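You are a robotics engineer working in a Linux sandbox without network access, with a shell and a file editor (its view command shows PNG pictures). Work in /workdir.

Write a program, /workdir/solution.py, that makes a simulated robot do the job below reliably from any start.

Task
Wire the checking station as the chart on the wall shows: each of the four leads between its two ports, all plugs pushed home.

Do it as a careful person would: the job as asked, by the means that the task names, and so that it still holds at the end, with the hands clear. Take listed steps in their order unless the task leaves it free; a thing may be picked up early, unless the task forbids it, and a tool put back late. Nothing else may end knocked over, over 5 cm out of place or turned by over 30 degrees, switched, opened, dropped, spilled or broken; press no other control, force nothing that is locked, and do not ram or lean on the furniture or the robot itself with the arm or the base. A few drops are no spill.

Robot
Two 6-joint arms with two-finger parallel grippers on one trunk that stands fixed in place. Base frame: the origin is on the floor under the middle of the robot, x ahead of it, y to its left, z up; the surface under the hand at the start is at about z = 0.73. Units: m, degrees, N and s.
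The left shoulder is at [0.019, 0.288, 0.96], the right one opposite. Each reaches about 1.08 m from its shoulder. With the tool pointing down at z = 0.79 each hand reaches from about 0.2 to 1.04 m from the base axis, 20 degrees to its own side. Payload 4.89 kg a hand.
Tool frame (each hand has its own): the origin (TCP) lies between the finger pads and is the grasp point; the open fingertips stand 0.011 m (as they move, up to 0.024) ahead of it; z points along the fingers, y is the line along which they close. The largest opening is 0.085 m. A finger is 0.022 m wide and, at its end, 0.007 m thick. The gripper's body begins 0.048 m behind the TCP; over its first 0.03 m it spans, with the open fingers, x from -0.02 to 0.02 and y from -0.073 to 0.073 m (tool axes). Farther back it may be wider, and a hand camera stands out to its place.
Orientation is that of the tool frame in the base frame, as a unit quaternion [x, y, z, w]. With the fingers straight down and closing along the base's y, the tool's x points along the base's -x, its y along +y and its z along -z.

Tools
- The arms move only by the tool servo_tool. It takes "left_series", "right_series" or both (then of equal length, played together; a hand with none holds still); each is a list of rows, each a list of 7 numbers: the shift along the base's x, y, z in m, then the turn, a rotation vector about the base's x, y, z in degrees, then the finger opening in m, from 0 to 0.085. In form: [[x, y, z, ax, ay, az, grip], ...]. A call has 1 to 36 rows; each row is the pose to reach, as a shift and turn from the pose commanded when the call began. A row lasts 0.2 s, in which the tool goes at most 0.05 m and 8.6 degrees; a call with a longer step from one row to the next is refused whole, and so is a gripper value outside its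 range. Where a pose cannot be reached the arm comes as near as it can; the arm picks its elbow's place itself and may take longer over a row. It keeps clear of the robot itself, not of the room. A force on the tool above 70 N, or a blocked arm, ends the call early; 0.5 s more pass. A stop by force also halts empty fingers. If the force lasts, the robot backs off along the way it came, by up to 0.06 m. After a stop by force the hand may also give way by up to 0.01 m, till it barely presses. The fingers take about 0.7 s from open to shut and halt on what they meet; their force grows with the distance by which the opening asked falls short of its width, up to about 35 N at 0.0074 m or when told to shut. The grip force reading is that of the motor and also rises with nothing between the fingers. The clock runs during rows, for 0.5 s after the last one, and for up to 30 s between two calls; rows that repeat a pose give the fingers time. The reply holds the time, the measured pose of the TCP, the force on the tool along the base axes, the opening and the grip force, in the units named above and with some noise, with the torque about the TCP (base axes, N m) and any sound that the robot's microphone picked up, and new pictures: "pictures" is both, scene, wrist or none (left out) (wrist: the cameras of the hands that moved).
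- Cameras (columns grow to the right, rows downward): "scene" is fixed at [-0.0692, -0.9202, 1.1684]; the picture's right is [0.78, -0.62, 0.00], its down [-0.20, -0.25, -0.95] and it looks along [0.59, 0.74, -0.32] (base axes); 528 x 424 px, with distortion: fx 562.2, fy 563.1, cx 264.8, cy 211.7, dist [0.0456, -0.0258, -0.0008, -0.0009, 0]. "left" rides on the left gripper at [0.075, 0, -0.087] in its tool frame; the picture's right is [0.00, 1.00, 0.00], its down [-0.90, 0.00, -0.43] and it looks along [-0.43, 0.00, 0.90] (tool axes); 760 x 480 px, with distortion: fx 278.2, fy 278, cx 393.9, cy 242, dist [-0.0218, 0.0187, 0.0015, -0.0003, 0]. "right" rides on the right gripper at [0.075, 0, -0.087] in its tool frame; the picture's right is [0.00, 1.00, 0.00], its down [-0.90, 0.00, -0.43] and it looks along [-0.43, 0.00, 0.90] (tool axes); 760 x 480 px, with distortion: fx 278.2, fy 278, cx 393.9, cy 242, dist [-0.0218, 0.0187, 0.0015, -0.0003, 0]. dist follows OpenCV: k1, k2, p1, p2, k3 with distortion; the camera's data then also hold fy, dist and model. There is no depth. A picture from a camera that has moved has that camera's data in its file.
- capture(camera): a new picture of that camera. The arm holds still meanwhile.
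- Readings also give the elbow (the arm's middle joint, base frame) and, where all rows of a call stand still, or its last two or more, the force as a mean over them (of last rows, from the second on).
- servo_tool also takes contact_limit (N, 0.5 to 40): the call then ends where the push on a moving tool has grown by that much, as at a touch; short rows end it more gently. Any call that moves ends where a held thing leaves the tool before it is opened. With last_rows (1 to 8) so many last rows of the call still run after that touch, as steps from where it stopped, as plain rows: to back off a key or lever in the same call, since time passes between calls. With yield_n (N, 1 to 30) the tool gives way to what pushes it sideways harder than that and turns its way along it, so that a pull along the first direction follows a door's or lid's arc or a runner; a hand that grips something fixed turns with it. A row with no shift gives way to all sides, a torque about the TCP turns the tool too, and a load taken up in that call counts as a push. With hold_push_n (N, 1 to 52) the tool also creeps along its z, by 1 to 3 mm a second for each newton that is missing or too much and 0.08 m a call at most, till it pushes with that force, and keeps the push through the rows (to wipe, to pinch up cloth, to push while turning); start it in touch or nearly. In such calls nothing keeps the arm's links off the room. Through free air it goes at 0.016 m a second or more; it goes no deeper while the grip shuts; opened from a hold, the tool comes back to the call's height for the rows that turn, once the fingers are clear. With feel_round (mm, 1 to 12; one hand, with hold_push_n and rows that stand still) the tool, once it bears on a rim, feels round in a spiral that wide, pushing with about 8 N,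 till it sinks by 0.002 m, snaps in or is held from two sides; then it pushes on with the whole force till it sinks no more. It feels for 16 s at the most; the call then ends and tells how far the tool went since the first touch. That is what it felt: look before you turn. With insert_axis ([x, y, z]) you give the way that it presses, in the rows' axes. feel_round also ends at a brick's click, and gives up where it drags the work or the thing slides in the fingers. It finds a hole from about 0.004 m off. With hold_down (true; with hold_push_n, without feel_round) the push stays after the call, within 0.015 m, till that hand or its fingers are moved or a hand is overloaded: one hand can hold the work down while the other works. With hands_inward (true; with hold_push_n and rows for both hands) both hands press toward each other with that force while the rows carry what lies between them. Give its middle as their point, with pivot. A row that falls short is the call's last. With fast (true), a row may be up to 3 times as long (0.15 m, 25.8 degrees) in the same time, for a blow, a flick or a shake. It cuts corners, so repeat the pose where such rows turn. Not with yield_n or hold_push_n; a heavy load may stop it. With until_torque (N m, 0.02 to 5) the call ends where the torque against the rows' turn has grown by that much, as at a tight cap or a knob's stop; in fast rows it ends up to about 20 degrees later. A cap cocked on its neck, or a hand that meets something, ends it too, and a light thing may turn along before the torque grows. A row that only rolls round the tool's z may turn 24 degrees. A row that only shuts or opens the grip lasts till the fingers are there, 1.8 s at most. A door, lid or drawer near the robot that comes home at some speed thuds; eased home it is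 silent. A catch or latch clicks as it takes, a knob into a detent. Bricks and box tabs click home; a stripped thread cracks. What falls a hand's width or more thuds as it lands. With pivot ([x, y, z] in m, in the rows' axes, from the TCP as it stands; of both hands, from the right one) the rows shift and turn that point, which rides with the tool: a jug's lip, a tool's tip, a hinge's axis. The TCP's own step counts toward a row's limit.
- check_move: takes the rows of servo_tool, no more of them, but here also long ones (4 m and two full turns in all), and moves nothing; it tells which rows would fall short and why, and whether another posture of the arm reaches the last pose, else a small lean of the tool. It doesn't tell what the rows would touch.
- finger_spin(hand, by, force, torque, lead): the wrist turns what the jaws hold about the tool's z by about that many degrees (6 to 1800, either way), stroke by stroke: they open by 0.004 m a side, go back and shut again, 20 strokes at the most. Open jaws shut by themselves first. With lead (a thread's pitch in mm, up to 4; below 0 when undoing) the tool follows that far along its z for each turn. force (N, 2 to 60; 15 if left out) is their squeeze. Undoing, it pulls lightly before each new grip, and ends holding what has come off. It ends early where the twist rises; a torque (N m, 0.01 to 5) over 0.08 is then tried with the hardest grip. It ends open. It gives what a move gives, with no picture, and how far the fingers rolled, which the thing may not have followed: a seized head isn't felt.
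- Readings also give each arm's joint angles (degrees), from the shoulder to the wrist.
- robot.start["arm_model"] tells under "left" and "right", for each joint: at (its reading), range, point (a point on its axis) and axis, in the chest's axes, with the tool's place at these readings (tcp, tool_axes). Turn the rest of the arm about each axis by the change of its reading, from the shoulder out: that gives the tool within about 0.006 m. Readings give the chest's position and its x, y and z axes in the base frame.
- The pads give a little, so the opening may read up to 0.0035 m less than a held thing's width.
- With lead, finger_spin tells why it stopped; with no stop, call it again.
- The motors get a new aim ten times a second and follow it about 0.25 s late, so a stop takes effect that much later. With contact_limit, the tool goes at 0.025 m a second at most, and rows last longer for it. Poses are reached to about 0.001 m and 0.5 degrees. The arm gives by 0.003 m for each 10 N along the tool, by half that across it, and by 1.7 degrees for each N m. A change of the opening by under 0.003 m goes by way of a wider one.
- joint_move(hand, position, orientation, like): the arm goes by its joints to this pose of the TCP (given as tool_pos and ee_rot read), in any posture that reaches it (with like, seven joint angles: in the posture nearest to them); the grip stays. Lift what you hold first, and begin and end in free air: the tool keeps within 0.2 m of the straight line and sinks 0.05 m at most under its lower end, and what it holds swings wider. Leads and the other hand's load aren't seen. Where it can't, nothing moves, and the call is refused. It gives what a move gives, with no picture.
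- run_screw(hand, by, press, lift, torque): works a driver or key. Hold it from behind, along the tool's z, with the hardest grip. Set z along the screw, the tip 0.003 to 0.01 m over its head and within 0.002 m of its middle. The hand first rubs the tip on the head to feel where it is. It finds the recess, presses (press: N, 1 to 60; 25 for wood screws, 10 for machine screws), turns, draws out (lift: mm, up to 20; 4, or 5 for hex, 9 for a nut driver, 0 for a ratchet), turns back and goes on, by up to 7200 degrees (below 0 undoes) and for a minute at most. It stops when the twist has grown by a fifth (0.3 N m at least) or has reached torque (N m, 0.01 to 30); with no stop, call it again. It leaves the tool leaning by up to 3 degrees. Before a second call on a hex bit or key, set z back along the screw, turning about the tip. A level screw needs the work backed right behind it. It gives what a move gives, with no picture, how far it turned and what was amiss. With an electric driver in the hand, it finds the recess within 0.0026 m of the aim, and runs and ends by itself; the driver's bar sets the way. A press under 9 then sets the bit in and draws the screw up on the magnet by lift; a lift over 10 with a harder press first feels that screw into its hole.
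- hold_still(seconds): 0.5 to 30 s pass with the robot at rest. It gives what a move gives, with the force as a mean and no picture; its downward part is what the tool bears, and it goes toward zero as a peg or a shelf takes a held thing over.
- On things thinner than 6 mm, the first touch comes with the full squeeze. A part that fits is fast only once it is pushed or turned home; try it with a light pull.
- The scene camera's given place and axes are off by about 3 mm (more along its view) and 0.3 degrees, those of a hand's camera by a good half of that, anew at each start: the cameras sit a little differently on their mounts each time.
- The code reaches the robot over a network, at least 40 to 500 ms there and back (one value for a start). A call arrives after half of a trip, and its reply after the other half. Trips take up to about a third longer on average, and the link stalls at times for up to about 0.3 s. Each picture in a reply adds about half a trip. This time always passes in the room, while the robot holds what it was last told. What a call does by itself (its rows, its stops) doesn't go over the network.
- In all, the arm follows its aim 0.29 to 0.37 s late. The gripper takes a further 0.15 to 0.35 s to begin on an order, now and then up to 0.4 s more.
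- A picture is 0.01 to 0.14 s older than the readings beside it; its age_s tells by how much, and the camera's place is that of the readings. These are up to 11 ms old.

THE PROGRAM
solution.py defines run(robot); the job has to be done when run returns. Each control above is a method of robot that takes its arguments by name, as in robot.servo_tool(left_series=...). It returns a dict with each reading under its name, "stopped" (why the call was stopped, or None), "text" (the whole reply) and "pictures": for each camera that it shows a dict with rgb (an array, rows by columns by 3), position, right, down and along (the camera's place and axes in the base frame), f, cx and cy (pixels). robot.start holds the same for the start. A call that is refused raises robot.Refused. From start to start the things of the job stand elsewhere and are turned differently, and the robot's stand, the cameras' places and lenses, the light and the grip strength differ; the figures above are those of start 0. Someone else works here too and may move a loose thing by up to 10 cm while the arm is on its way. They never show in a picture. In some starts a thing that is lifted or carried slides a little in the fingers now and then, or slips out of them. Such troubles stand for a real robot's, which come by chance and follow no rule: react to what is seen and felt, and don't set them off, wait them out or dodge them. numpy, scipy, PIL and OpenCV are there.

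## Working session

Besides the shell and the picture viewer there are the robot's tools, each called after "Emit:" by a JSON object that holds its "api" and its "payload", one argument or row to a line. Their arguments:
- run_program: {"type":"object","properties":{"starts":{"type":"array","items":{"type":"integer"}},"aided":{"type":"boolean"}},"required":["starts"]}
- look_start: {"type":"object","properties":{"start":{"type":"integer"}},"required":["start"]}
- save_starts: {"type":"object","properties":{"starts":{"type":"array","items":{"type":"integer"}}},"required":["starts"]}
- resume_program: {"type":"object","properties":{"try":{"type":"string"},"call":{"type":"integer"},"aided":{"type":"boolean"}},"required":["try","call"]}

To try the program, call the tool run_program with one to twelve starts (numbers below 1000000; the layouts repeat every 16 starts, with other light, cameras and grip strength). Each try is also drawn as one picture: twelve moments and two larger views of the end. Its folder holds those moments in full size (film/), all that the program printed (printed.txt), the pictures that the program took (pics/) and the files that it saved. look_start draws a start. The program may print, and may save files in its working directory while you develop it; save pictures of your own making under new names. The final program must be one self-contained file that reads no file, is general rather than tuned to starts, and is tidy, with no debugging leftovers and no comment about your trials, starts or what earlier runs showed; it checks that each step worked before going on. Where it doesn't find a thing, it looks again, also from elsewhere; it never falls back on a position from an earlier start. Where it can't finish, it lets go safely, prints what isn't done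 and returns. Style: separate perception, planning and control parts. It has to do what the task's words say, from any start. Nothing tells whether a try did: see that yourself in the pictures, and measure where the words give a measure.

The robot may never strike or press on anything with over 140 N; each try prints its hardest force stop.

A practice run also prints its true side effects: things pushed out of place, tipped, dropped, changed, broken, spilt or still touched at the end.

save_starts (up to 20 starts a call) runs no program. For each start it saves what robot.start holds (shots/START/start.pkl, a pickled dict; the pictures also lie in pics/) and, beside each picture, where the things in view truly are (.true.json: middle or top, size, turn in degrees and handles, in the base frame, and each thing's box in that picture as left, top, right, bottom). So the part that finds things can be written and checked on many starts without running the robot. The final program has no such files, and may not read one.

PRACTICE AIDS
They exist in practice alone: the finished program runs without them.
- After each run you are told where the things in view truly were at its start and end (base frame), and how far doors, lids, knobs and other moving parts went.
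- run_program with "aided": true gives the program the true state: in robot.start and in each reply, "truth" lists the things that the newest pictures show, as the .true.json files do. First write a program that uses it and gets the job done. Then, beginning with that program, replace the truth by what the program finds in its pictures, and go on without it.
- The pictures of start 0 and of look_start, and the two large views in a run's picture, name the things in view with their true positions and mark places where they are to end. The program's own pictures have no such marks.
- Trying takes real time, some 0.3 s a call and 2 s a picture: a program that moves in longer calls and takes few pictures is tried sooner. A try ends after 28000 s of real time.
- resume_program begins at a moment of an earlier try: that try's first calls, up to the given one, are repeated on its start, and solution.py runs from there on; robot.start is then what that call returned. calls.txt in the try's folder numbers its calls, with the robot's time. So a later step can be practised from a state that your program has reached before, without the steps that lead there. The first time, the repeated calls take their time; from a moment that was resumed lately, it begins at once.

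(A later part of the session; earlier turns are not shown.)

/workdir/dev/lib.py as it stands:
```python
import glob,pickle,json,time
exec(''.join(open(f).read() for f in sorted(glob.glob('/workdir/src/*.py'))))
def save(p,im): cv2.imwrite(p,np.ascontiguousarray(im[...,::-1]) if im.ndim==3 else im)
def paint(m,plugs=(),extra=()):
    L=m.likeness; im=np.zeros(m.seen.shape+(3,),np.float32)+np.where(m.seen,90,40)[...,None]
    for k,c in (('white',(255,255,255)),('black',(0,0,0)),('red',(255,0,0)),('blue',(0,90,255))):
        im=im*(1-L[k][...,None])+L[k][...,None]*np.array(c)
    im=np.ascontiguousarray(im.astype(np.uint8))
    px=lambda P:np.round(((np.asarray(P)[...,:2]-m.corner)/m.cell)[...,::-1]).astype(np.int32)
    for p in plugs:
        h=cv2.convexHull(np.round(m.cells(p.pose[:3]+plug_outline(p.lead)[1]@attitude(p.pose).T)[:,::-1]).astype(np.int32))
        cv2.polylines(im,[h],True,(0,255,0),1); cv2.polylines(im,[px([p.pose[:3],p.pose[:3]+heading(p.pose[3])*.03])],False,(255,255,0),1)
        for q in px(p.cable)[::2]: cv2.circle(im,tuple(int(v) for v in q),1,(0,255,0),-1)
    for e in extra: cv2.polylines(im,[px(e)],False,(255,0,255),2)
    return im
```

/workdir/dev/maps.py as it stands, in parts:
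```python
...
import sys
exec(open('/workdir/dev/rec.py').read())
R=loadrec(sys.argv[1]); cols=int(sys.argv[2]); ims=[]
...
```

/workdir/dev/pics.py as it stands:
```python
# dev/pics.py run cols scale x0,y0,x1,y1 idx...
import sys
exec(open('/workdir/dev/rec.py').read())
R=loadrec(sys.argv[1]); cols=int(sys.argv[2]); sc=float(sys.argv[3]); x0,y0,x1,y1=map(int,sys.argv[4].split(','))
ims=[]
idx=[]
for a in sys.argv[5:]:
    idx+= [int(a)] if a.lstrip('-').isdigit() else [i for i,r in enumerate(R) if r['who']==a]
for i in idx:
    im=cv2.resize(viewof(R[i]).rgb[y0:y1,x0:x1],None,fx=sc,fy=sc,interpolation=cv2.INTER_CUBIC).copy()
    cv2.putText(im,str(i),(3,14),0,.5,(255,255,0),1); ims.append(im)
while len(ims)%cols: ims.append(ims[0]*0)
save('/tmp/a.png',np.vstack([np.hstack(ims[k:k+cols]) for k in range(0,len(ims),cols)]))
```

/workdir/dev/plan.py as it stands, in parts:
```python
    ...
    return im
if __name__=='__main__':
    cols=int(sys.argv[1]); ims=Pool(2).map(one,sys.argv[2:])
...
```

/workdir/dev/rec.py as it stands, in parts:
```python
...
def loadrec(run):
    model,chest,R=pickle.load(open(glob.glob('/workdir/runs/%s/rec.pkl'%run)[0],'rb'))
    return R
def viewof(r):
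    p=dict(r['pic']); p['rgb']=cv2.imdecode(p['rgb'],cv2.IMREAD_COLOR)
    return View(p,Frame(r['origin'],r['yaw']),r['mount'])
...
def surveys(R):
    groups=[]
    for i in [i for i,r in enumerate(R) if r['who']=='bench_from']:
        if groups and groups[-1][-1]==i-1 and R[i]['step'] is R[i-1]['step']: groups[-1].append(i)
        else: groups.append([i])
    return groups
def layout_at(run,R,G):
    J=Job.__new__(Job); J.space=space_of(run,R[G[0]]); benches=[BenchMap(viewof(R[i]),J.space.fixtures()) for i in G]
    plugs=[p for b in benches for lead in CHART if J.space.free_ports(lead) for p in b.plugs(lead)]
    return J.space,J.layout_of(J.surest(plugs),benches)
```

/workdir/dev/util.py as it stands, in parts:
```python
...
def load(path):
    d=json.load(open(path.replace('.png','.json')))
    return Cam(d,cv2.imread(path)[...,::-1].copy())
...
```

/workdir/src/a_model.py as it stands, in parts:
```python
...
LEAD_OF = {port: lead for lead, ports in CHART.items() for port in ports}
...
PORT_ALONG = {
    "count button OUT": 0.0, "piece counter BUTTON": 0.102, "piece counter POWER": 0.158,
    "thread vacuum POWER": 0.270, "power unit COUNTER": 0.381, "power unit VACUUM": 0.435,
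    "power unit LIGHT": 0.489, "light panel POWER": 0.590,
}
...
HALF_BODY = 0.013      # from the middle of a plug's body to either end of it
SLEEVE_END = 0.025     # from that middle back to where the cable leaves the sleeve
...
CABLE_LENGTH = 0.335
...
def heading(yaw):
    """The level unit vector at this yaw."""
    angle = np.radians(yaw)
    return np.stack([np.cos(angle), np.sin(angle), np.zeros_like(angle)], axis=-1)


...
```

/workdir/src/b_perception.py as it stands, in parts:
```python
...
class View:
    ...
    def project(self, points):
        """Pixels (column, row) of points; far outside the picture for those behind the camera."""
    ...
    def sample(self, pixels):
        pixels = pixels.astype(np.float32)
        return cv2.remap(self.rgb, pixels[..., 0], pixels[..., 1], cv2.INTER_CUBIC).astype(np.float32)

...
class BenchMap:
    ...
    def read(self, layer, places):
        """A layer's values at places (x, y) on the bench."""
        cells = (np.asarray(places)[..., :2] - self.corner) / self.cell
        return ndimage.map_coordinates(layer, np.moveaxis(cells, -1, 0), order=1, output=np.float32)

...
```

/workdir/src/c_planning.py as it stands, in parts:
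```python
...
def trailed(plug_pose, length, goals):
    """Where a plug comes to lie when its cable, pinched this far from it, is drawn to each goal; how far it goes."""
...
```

View /tmp/b.png

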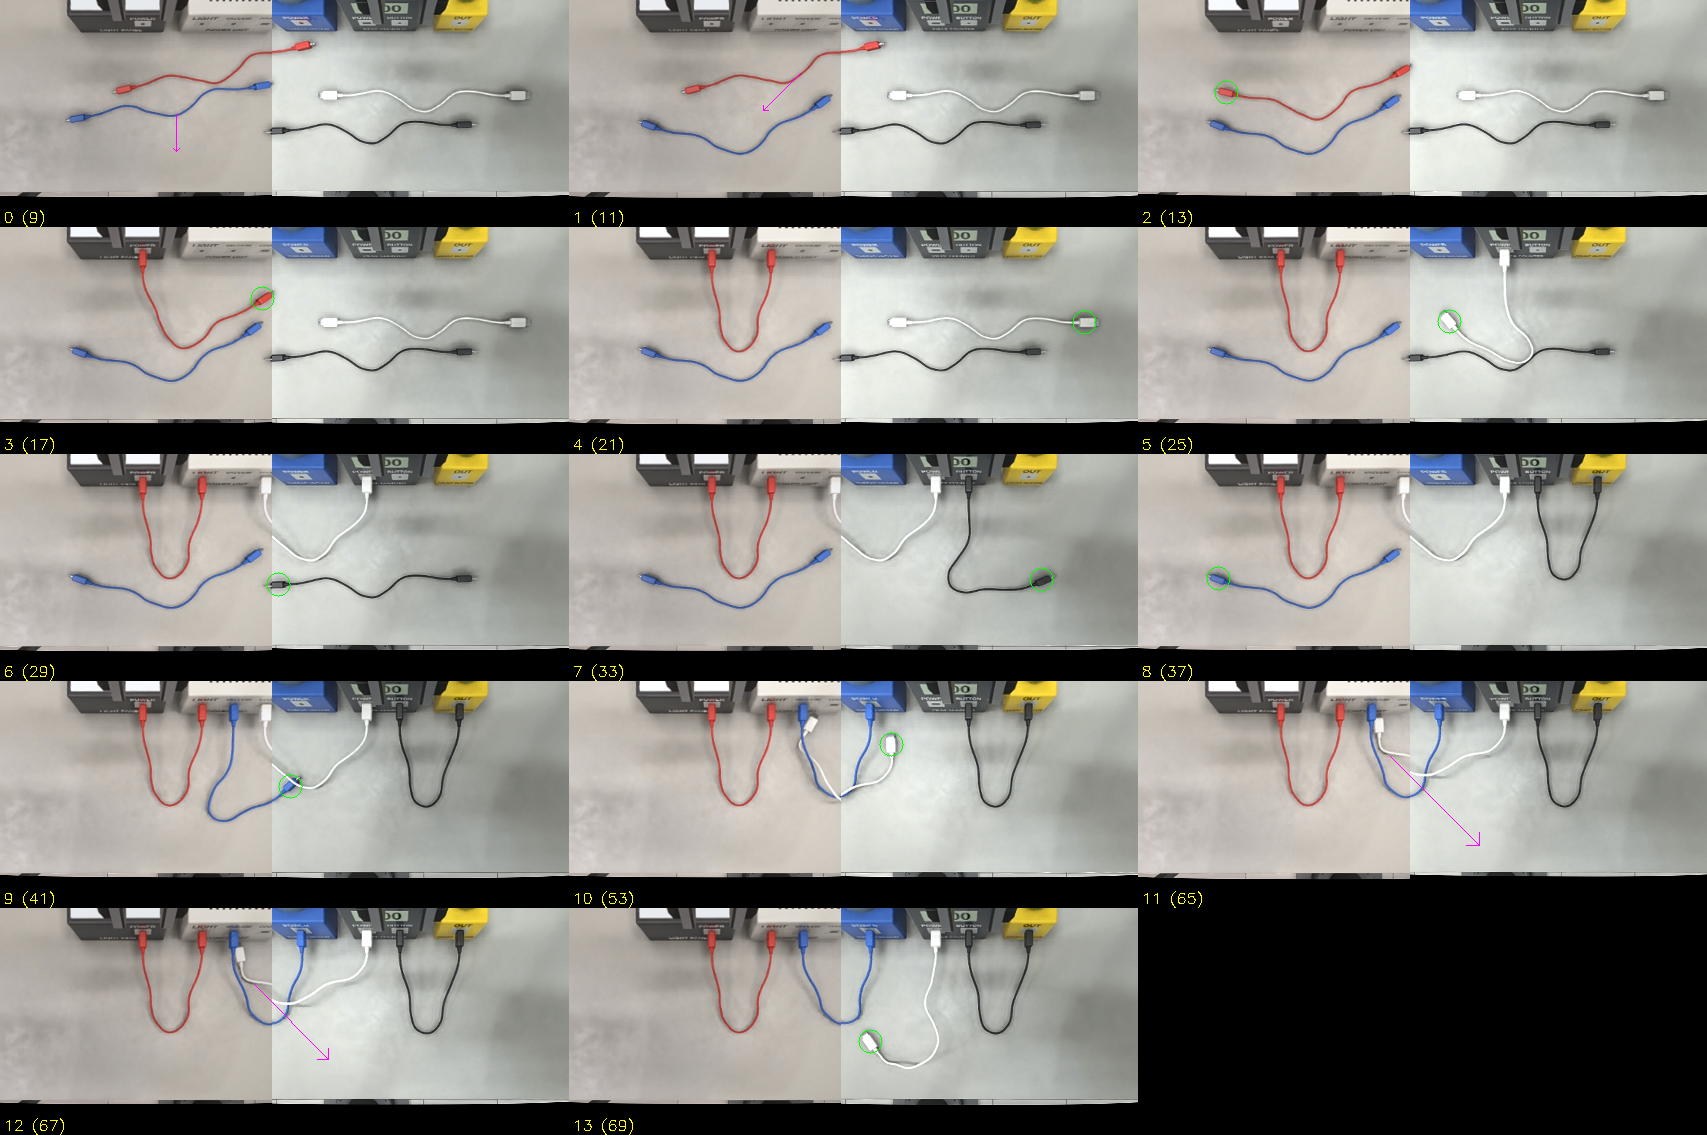

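View /tmp/a.png

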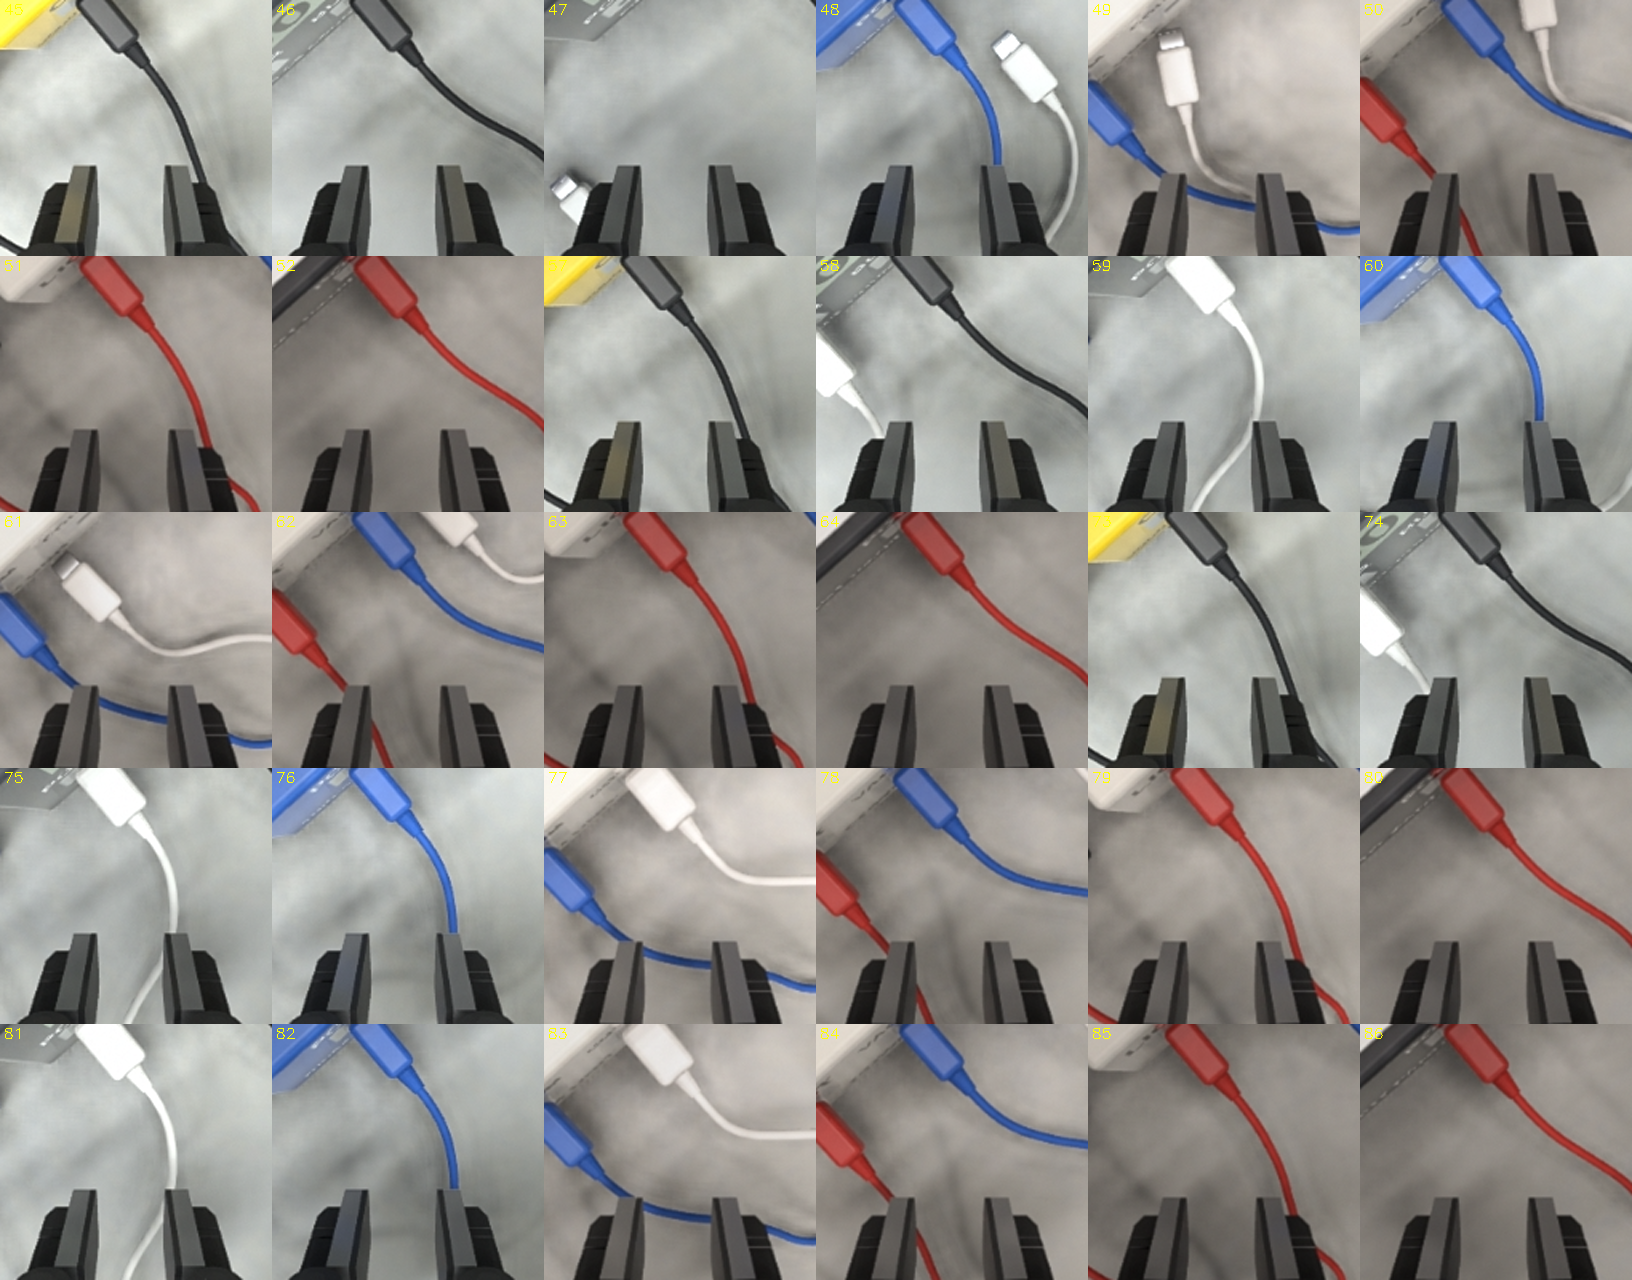

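```bash
cd /workdir; export OMP_NUM_THREADS=1; sed -n 241,262p runs/012_start29/log.txt | cut -c1-150; python dev/pics.py 012_start29 2 2 230,100,560,340 41 42 43 44; cp /tmp/a.png /tmp/b.png; python dev/pics.py 012_start23 6 1.5 300,120,490,300 look_closely; grep -A2 'look_closely$' runs/012_start23/log.txt | grep 'truth white' | cut -c1-120
```

```text
next_step (0.1s) PICK left blue(-0.140,0.308,310 q0.66 n82) -> thread vacuum POWER open 0.025
   #184 t490 r [-0.2233, -0.3803, 0.3516] [0.2, -0.0, -0.2] F[-0.3, 0.1, 0.3] w0.0200   
   #185 t493 l [-0.1468, 0.3162, 0.0751] [-50.5, 25.1, 0.1] F[0.4, 0.0, 0.1] w0.0253   
   #186 look 43 left look_closely
      truth blue  ahead 14.0 side 1.6 above -68.6 yaw 4 tilt 90 [0.73, 0.743]
look_closely (0.1s) blue(-0.137,0.307,312 q0.82 n82)
   #187 t496 l [-0.144, 0.3162, 0.044] [-48.0, 25.0, 0.0] F[0.2, -0.1, -0.4] w0.0253   
   #188 t498 l [-0.1444, 0.3155, 0.0291] [-47.9, 25.1, 0.2] F[1.2, 0.4, 1.8] w0.0258 {'contact_limit': 4}  
   #189 t500 l [-0.145, 0.3154, 0.0284] [-48.2, 24.7, 0.1] F[0.3, 0.2, 0.8] w0.0133   
   #190 t504 l [-0.1441, 0.3162, 0.088] [-48.2, 25.4, -0.1] F[0.5, -0.9, 0.7] w0.0133 {'contact_limit': 6.0}  
take (0.2s) 0.0284
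   #191 t509 l [-0.044, 0.2694, 0.0886] [0.2, 24.8, 0.0] F[-0.8, -0.8, 0.3] w0.0126 {'contact_limit': 6.0}  
   #192 t511 l [-0.0441, 0.2692, 0.0634] [0.2, 24.8, 0.0] F[0.1, -0.5, -0.1] w0.0126 {'contact_limit': 6.0}  
   #193 t512 l [-0.0445, 0.2706, 0.0634] [0.2, 24.8, 0.0] F[0.5, 0.9, 0.4] w0.0126   
   #194 t514 l [-0.0435, 0.2703, 0.0643] [-0.3, 25.3, -0.1] F[-0.4, -1.0, -0.3] w0.0126   
   #195 t515 l [-0.0447, 0.2694, 0.0638] [0.2, 24.8, 0.0] F[-0.7, -0.4, 0.3] w0.0126   
   #196 look 44 left _push2
      truth blue  ahead 12.1 side 0.3 above -21.3 yaw -0 tilt 90 [0.765, 0.779]
   #197 t520 l [-0.0258, 0.2699, 0.0638] [0.1, 24.5, 0.1] F[-1.1, 1.0, -1.3] w0.0126 {'contact_limit': 17} stopped in row 15 (left hand): the force on
   #198 t522 l [-0.0249, 0.2695, 0.0637] [0.1, 25.2, 0.2] F[-0.5, 0.2, 0.0] w0.0248   
   #199 t523 l [-0.0251, 0.2697, 0.0875] [0.1, 25.2, 0.2] F[-0.1, -0.0, -0.6] w0.0248   
insert (0.1s) done
      truth white ahead 8.8 side 0.7 above -71.2 yaw -1 tilt 90 [0.73, 0.741]
      truth white ahead 10.7 side 0.3 above -66.5 yaw 0 tilt 90 [0.73, 0.75]
      truth white ahead 11.1 side -1.2 above -64.7 yaw -1 tilt 90 [0.73, 0.75]
      truth white ahead 10.8 side -0.6 above -67.3 yaw -2 tilt 90 [0.73, 0.748]
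      truth white ahead 12.3 side -0.1 above -66.8 yaw -0 tilt 90 [0.73, 0.748]
      truth white ahead 10.3 side -1.2 above -68.9 yaw 1 tilt 90 [0.73, 0.745]
      truth white ahead 13.7 side -0.1 above -65.6 yaw -82 tilt 84 [0.729, 0.751]
      truth white ahead 13.5 side -0.5 above -64.9 yaw -82 tilt 84 [0.729, 0.751]
      truth white ahead 17.2 side 2.6 above -65.3 yaw -90 tilt 83 [0.729, 0.752]
      truth white ahead 19.1 side -0.2 above -64.9 yaw -93 tilt 83 [0.729, 0.752]
      truth white ahead 11.8 side 0.0 above -66.6 yaw -82 tilt 84 [0.729, 0.751]
      truth white ahead 14.0 side 0.0 above -66.2 yaw -82 tilt 84 [0.729, 0.751]
      truth white ahead 12.2 side 1.0 above -62.0 yaw -147 tilt 76 [0.728, 0.758]
      truth white ahead 9.8 side 7.2 above -63.1 yaw -155 tilt 76 [0.728, 0.758]
      truth white ahead 9.8 side 6.7 above -62.2 yaw -152 tilt 76 [0.728, 0.758]
      truth white ahead 8.5 side 7.9 above -62.4 yaw -152 tilt 76 [0.728, 0.758]
      truth white ahead 9.8 side 9.3 above -63.0 yaw -153 tilt 76 [0.728, 0.758]
```

View /tmp/b.png

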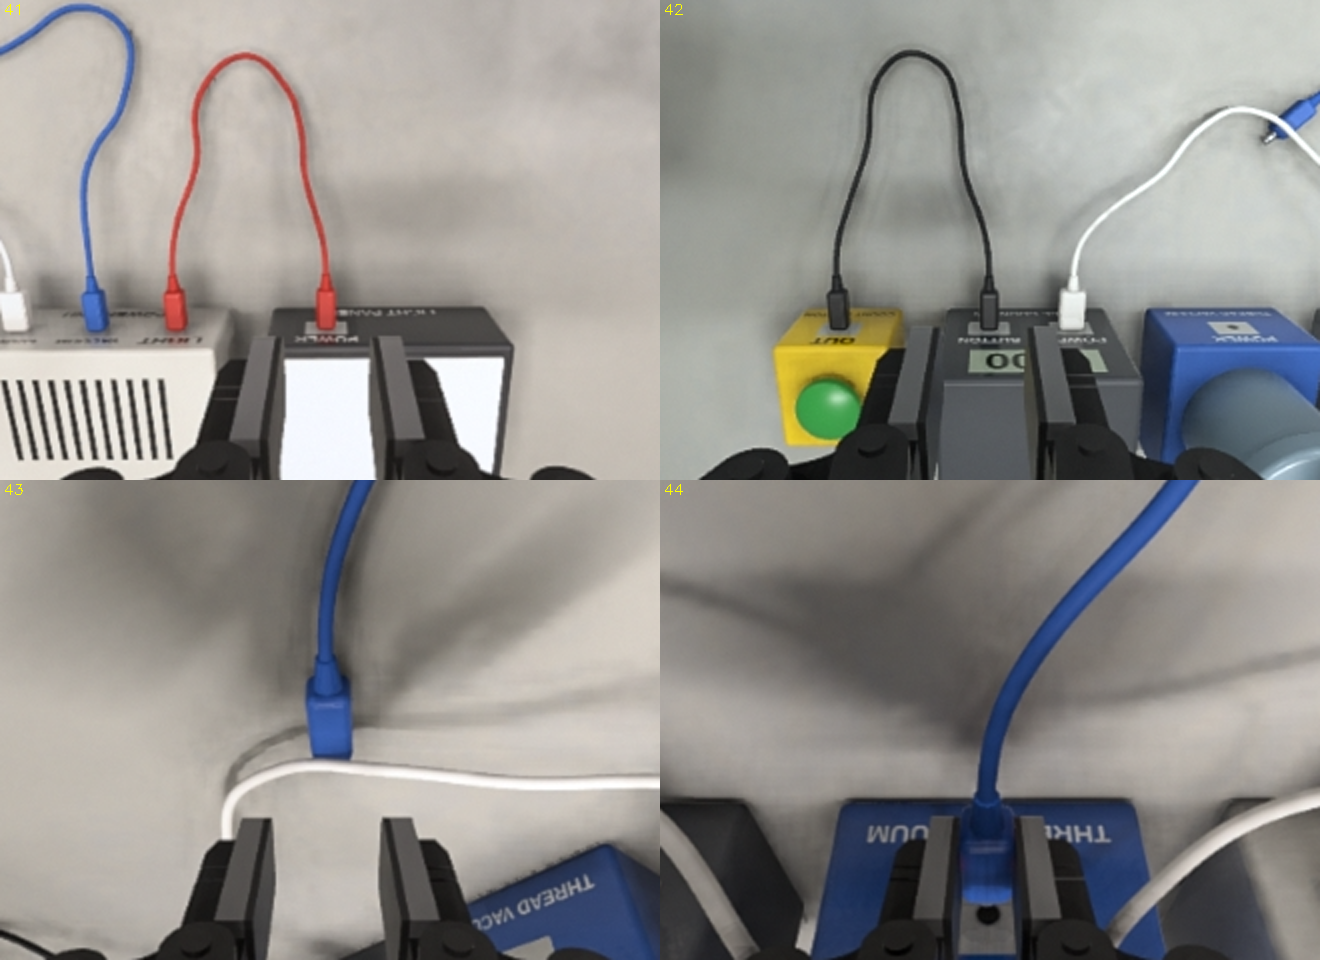

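View /tmp/a.png

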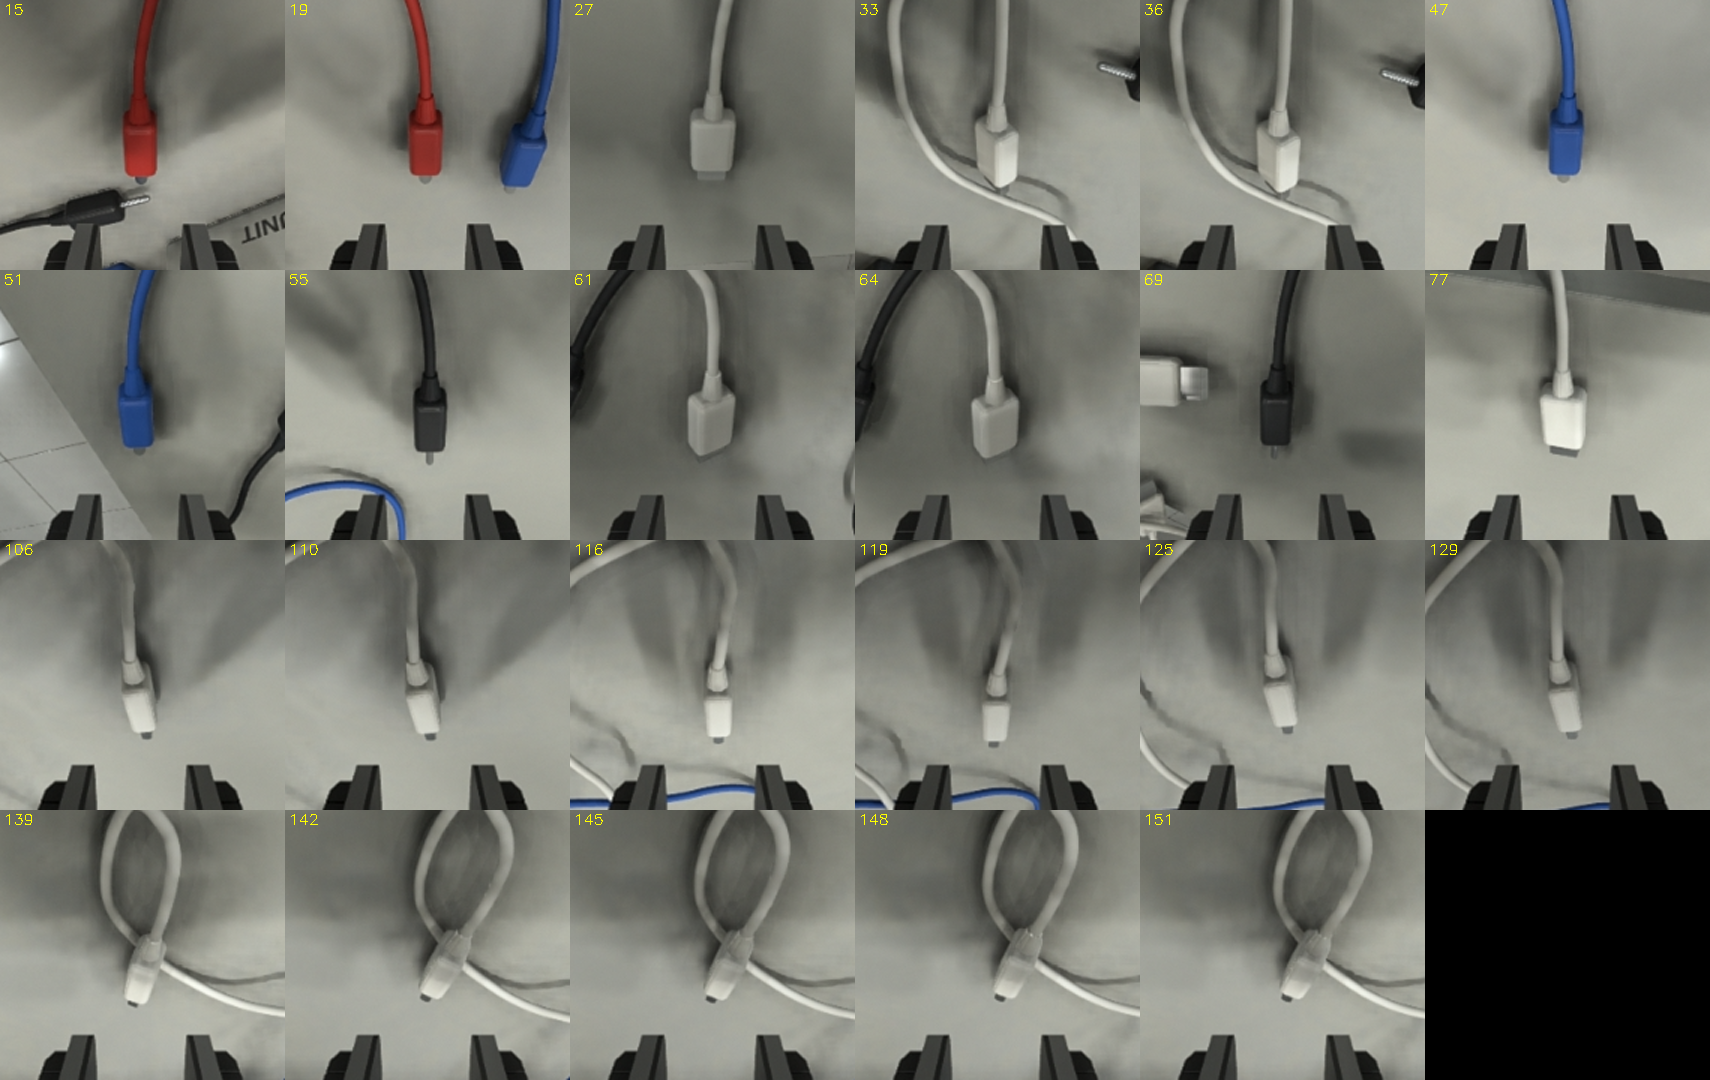

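```bash
cd /workdir; export OMP_NUM_THREADS=1; cat > dev/firsts.py <<'E'
import sys
exec(open('/workdir/dev/rec.py').read())
RUNS='011_start16 011_start1 012_start18 012_start19 012_start20 011_start5 010_start6 011_start7 011_start8 011_start9 011_start10 011_start11 011_start12 011_start13 011_start14 011_start15'.split()
if __name__=='__main__':
  ims=[]
  for n,run in enumerate(RUNS):
    R=loadrec(run); G=surveys(R)[0]; c=.0023
    x,y=np.meshgrid(np.arange(.04,-.31,-c),np.arange(.88,-.22,-c),indexing='ij'); im=np.zeros(x.shape+(3,),np.uint8)
    for i in G[:2]:
        v=viewof(R[i]); raw=v.sample(v.project(np.stack([x,y,x*0+.003],-1))).clip(0,255).astype(np.uint8)
        m=(y>.345)==(R[i]['hand']=='left'); im[m]=raw[m]
    for p,yy in PORT_ALONG.items(): cv2.circle(im,(int((.88-yy)/c),int(.04/c)),4,dict(red=(255,0,0),blue=(0,120,255),white=(255,255,255),black=(0,0,0))[LEAD_OF[p]],-1)
    cv2.putText(im,str(n),(3,im.shape[0]-5),0,.5,(255,255,0),1); ims.append(im)
  while len(ims)%3: ims.append(ims[0]*0)
  save('/tmp/a.png',np.vstack([np.hstack(ims[k:k+3]) for k in range(0,len(ims),3)]))
E
python dev/firsts.py
```

```text
Traceback (most recent call last):
  File "/workdir/dev/firsts.py", line 7, in <module>
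    R=loadrec(run); G=surveys(R)[0]; c=.0023
  File "<string>", line 3, in loadrec
IndexError: list index out of range
```

View /tmp/a.png

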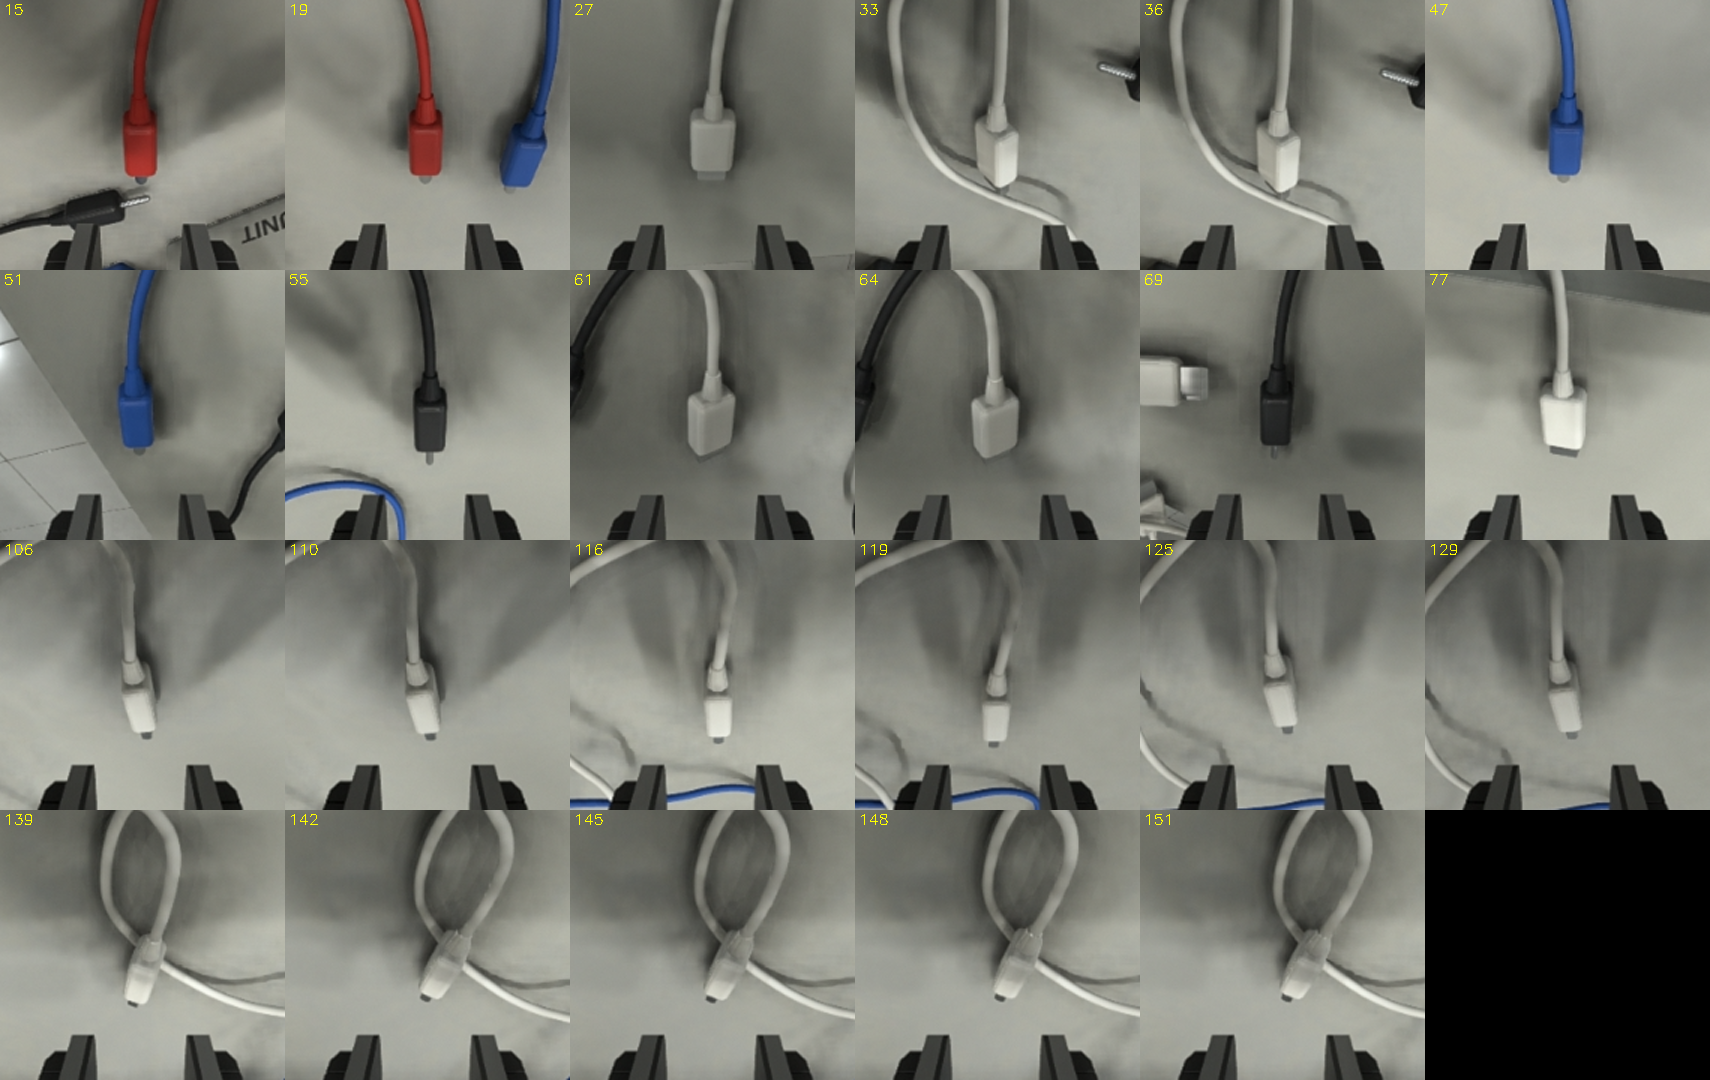

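```bash
cd /workdir; export OMP_NUM_THREADS=1; ls runs/*/rec.pkl | tr '\n' ' ' | sed 's#runs/##g;s#/rec.pkl##g'; sed -i 's/010_start6/009_start6/' dev/firsts.py; python dev/firsts.py && echo ok
```

```text
006_start0 009_start1 009_start2 009_start3 009_start4 009_start5 009_start6 011_start1 011_start10 011_start11 011_start12 011_start13 011_start14 011_start15 011_start16 011_start5 011_start7 011_start8 011_start9 012_start17 012_start18 012_start19 012_start20 012_start23 012_start24 012_start26 012_start27 012_start28 012_start29 012_start31 012_start32 ok
```

View /tmp/a.png

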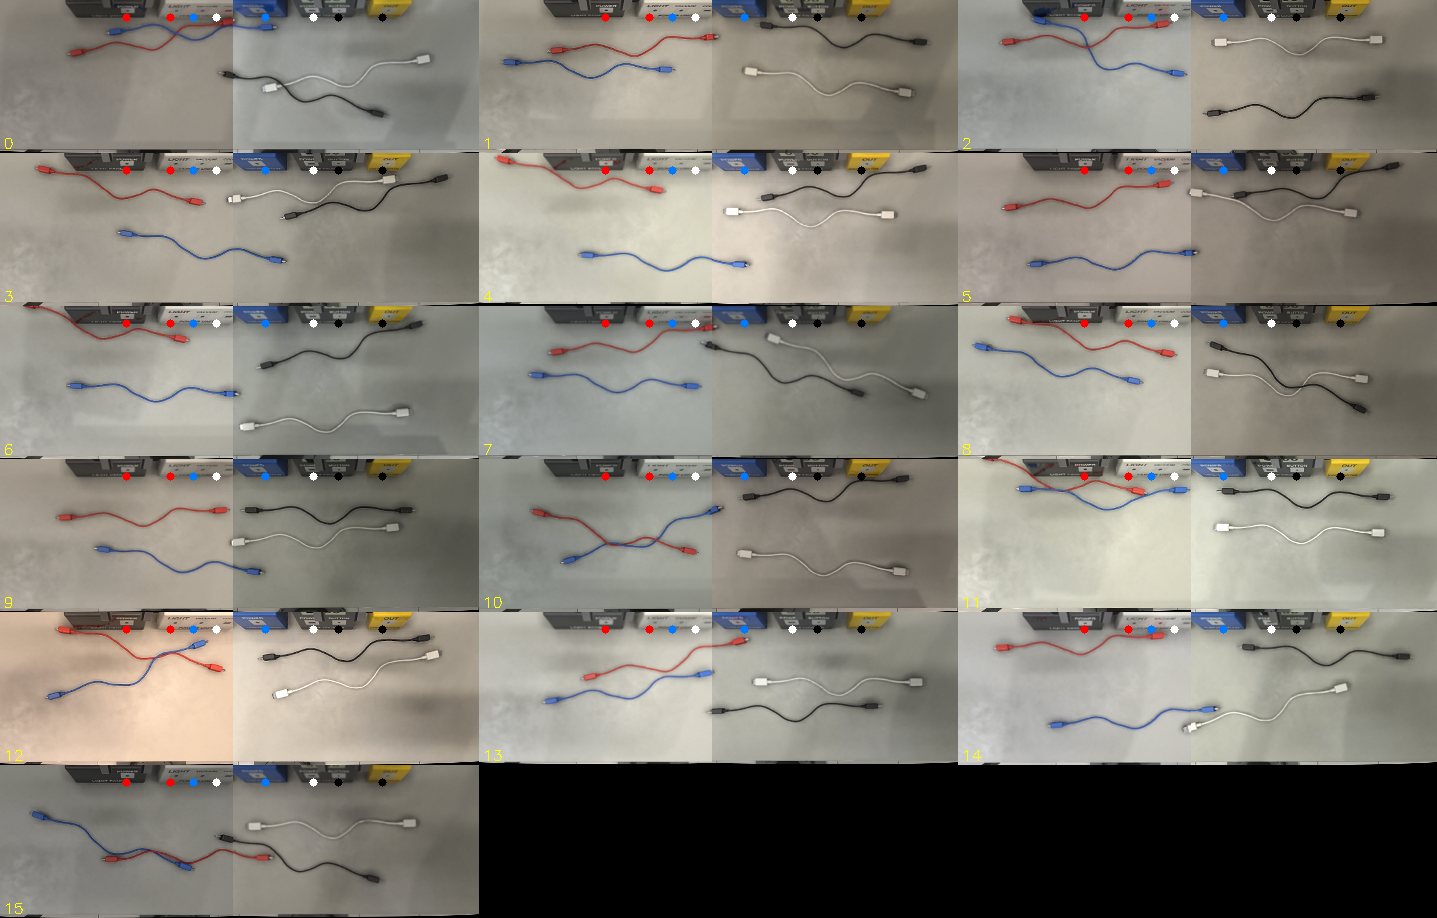

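```bash
cd /workdir; export OMP_NUM_THREADS=1; cat dev/lib.py; cat > dev/collect.py <<'E'
# cache the layouts of all recorded surveys (without maps)
import sys
from multiprocessing import Pool
exec(open('/workdir/dev/rec.py').read())
def one(run):
    f='/workdir/runs/%s/lay.pkl'%run
    if os.path.exists(f): return
    R=loadrec(run); out=[]
    for G in surveys(R)[:16]:
        space,L=layout_at(run,R,G); st=R[G[-1]+1]['step'] if G[-1]+1<len(R) else None
        out.append(dict(G=G,seated=space.seated,ports=space.ports,loose=[(p.lead,p.pose,p.quality,p.cable) for p in L.loose],fixed=[(p.lead,p.pose,p.quality,p.cable) for p in L.seated],step=st))
    pickle.dump(out,open(f,'wb'))
if __name__=='__main__':
    import os
    Pool(2).map(one,[p.split('/')[-2] for a in sys.argv[1:] for p in glob.glob('/workdir/runs/%s/rec.pkl'%a)],1)
E
time python dev/collect.py '011*' '012*'
```

```text
import glob,pickle,json,time
exec(''.join(open(f).read() for f in sorted(glob.glob('/workdir/src/*.py'))))
def save(p,im): cv2.imwrite(p,np.ascontiguousarray(im[...,::-1]) if im.ndim==3 else im)
def paint(m,plugs=(),extra=()):
    L=m.likeness; im=np.zeros(m.seen.shape+(3,),np.float32)+np.where(m.seen,90,40)[...,None]
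    for k,c in (('white',(255,255,255)),('black',(0,0,0)),('red',(255,0,0)),('blue',(0,90,255))):
        im=im*(1-L[k][...,None])+L[k][...,None]*np.array(c)
    im=np.ascontiguousarray(im.astype(np.uint8))
    px=lambda P:np.round(((np.asarray(P)[...,:2]-m.corner)/m.cell)[...,::-1]).astype(np.int32)
    for p in plugs:
        h=cv2.convexHull(np.round(m.cells(p.pose[:3]+plug_outline(p.lead)[1]@attitude(p.pose).T)[:,::-1]).astype(np.int32))
        cv2.polylines(im,[h],True,(0,255,0),1); cv2.polylines(im,[px([p.pose[:3],p.pose[:3]+heading(p.pose[3])*.03])],False,(255,255,0),1)
        for q in px(p.cable)[::2]: cv2.circle(im,tuple(int(v) for v in q),1,(0,255,0),-1)
    for e in extra: cv2.polylines(im,[px(e)],False,(255,0,255),2)
    return im
Still running in the background as job /tmp/bash_jobs.1000/abae1f805060 (pid 3838).
```

```bash
cd /workdir; export OMP_NUM_THREADS=1; cat > dev/model.py <<'E'
exec(open('/workdir/dev/rec.py').read())
def course_between(pose, far_pose):
    backs = -heading(np.array([pose[3], far_pose[3]]))[:, :2]
    ends = np.array([pose[:2], far_pose[:2]]) + backs * SLEEVE_END
    t = np.linspace(0, 1, 60)[:, None]
    curves = [(1-t)**3*ends[0] + 3*(1-t)**2*t*(ends[0]+reach*backs[0]) + 3*(1-t)*t**2*(ends[1]+reach*backs[1]) + t**3*ends[1] for reach in np.arange(0.02, 0.3, 0.01)]
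    return min(curves, key=lambda c: abs(np.linalg.norm(np.diff(c,axis=0),axis=1).sum() - 0.325))
ims=[]; rows=[]
for f in sorted(glob.glob('/workdir/runs/011*/lay.pkl')):
    S=pickle.load(open(f,'rb'))
    for a,b in zip(S,S[1:]):
        st=a['step']
        if not st or st[0]!='pick': continue
        lead,pose,port=st[1:]
        A=[p for p in a['loose'] if p[0]==lead]; B=[p for p in b['loose'] if p[0]==lead]
        if len(A)!=2 or len(B)!=1 or port not in b['seated']: continue
        me,pa=sorted(A,key=lambda p:np.linalg.norm(p[1][:2]-pose[:2])); home=np.array([-HALF_BODY,a['ports'][port][1],0,0,0,0])
        new,dr=trailed(pa[1],CABLE_LENGTH-0.02,np.array([[-0.055,home[1]]])); new=new[0]
        rows.append((np.linalg.norm(pa[1][:2]-home[:2]),me,pa,B[0],new,home,f.split('/')[-2][9:],[p for p in b['fixed'] if abs(p[1][1]-home[1])<.01][0]))
rows.sort(key=lambda r:r[0])
for d,me,pa,B,new,home,name,fx in rows:
    c=.0036; im=np.full((95,200,3),110,np.uint8); px=lambda P:np.round(np.stack([100+(home[1]-np.asarray(P)[...,1])/c,(0.02-np.asarray(P)[...,0])/c],-1)).astype(np.int32)
    cv2.line(im,(0,5),(200,5),(60,60,60)); cv2.line(im,(0,88),(200,88),(60,60,60))
    cv2.polylines(im,[px(np.vstack([me[1][:2],max(me[3],pa[3][::-1],key=len),pa[1][:2]]))],False,(0,0,0),1)
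    for q in (B,fx): cv2.polylines(im,[px(np.vstack([q[1][:2],q[3]]))],False,(255,255,255),1)
    cv2.circle(im,tuple(map(int,px(B[1]))),3,(255,255,255),-1); cv2.circle(im,tuple(map(int,px(me[1]))),3,(0,0,0),-1)
    cv2.polylines(im,[px(np.vstack([course_between(home,new),new[:2]]))],False,(0,255,0),1)
    cv2.putText(im,'%s %s %.2f'%(name,me[0],d),(2,92),0,.35,(255,255,0),1); im[:,-1]=0; ims.append(cv2.resize(im,None,fx=1.3,fy=1.3))
while len(ims)%6: ims.append(ims[0]*0)
save('/tmp/a.png',np.vstack([np.hstack(ims[k:k+6]) for k in range(0,len(ims),6)]))
E
python dev/model.py && echo ok
```

```text
ok
```

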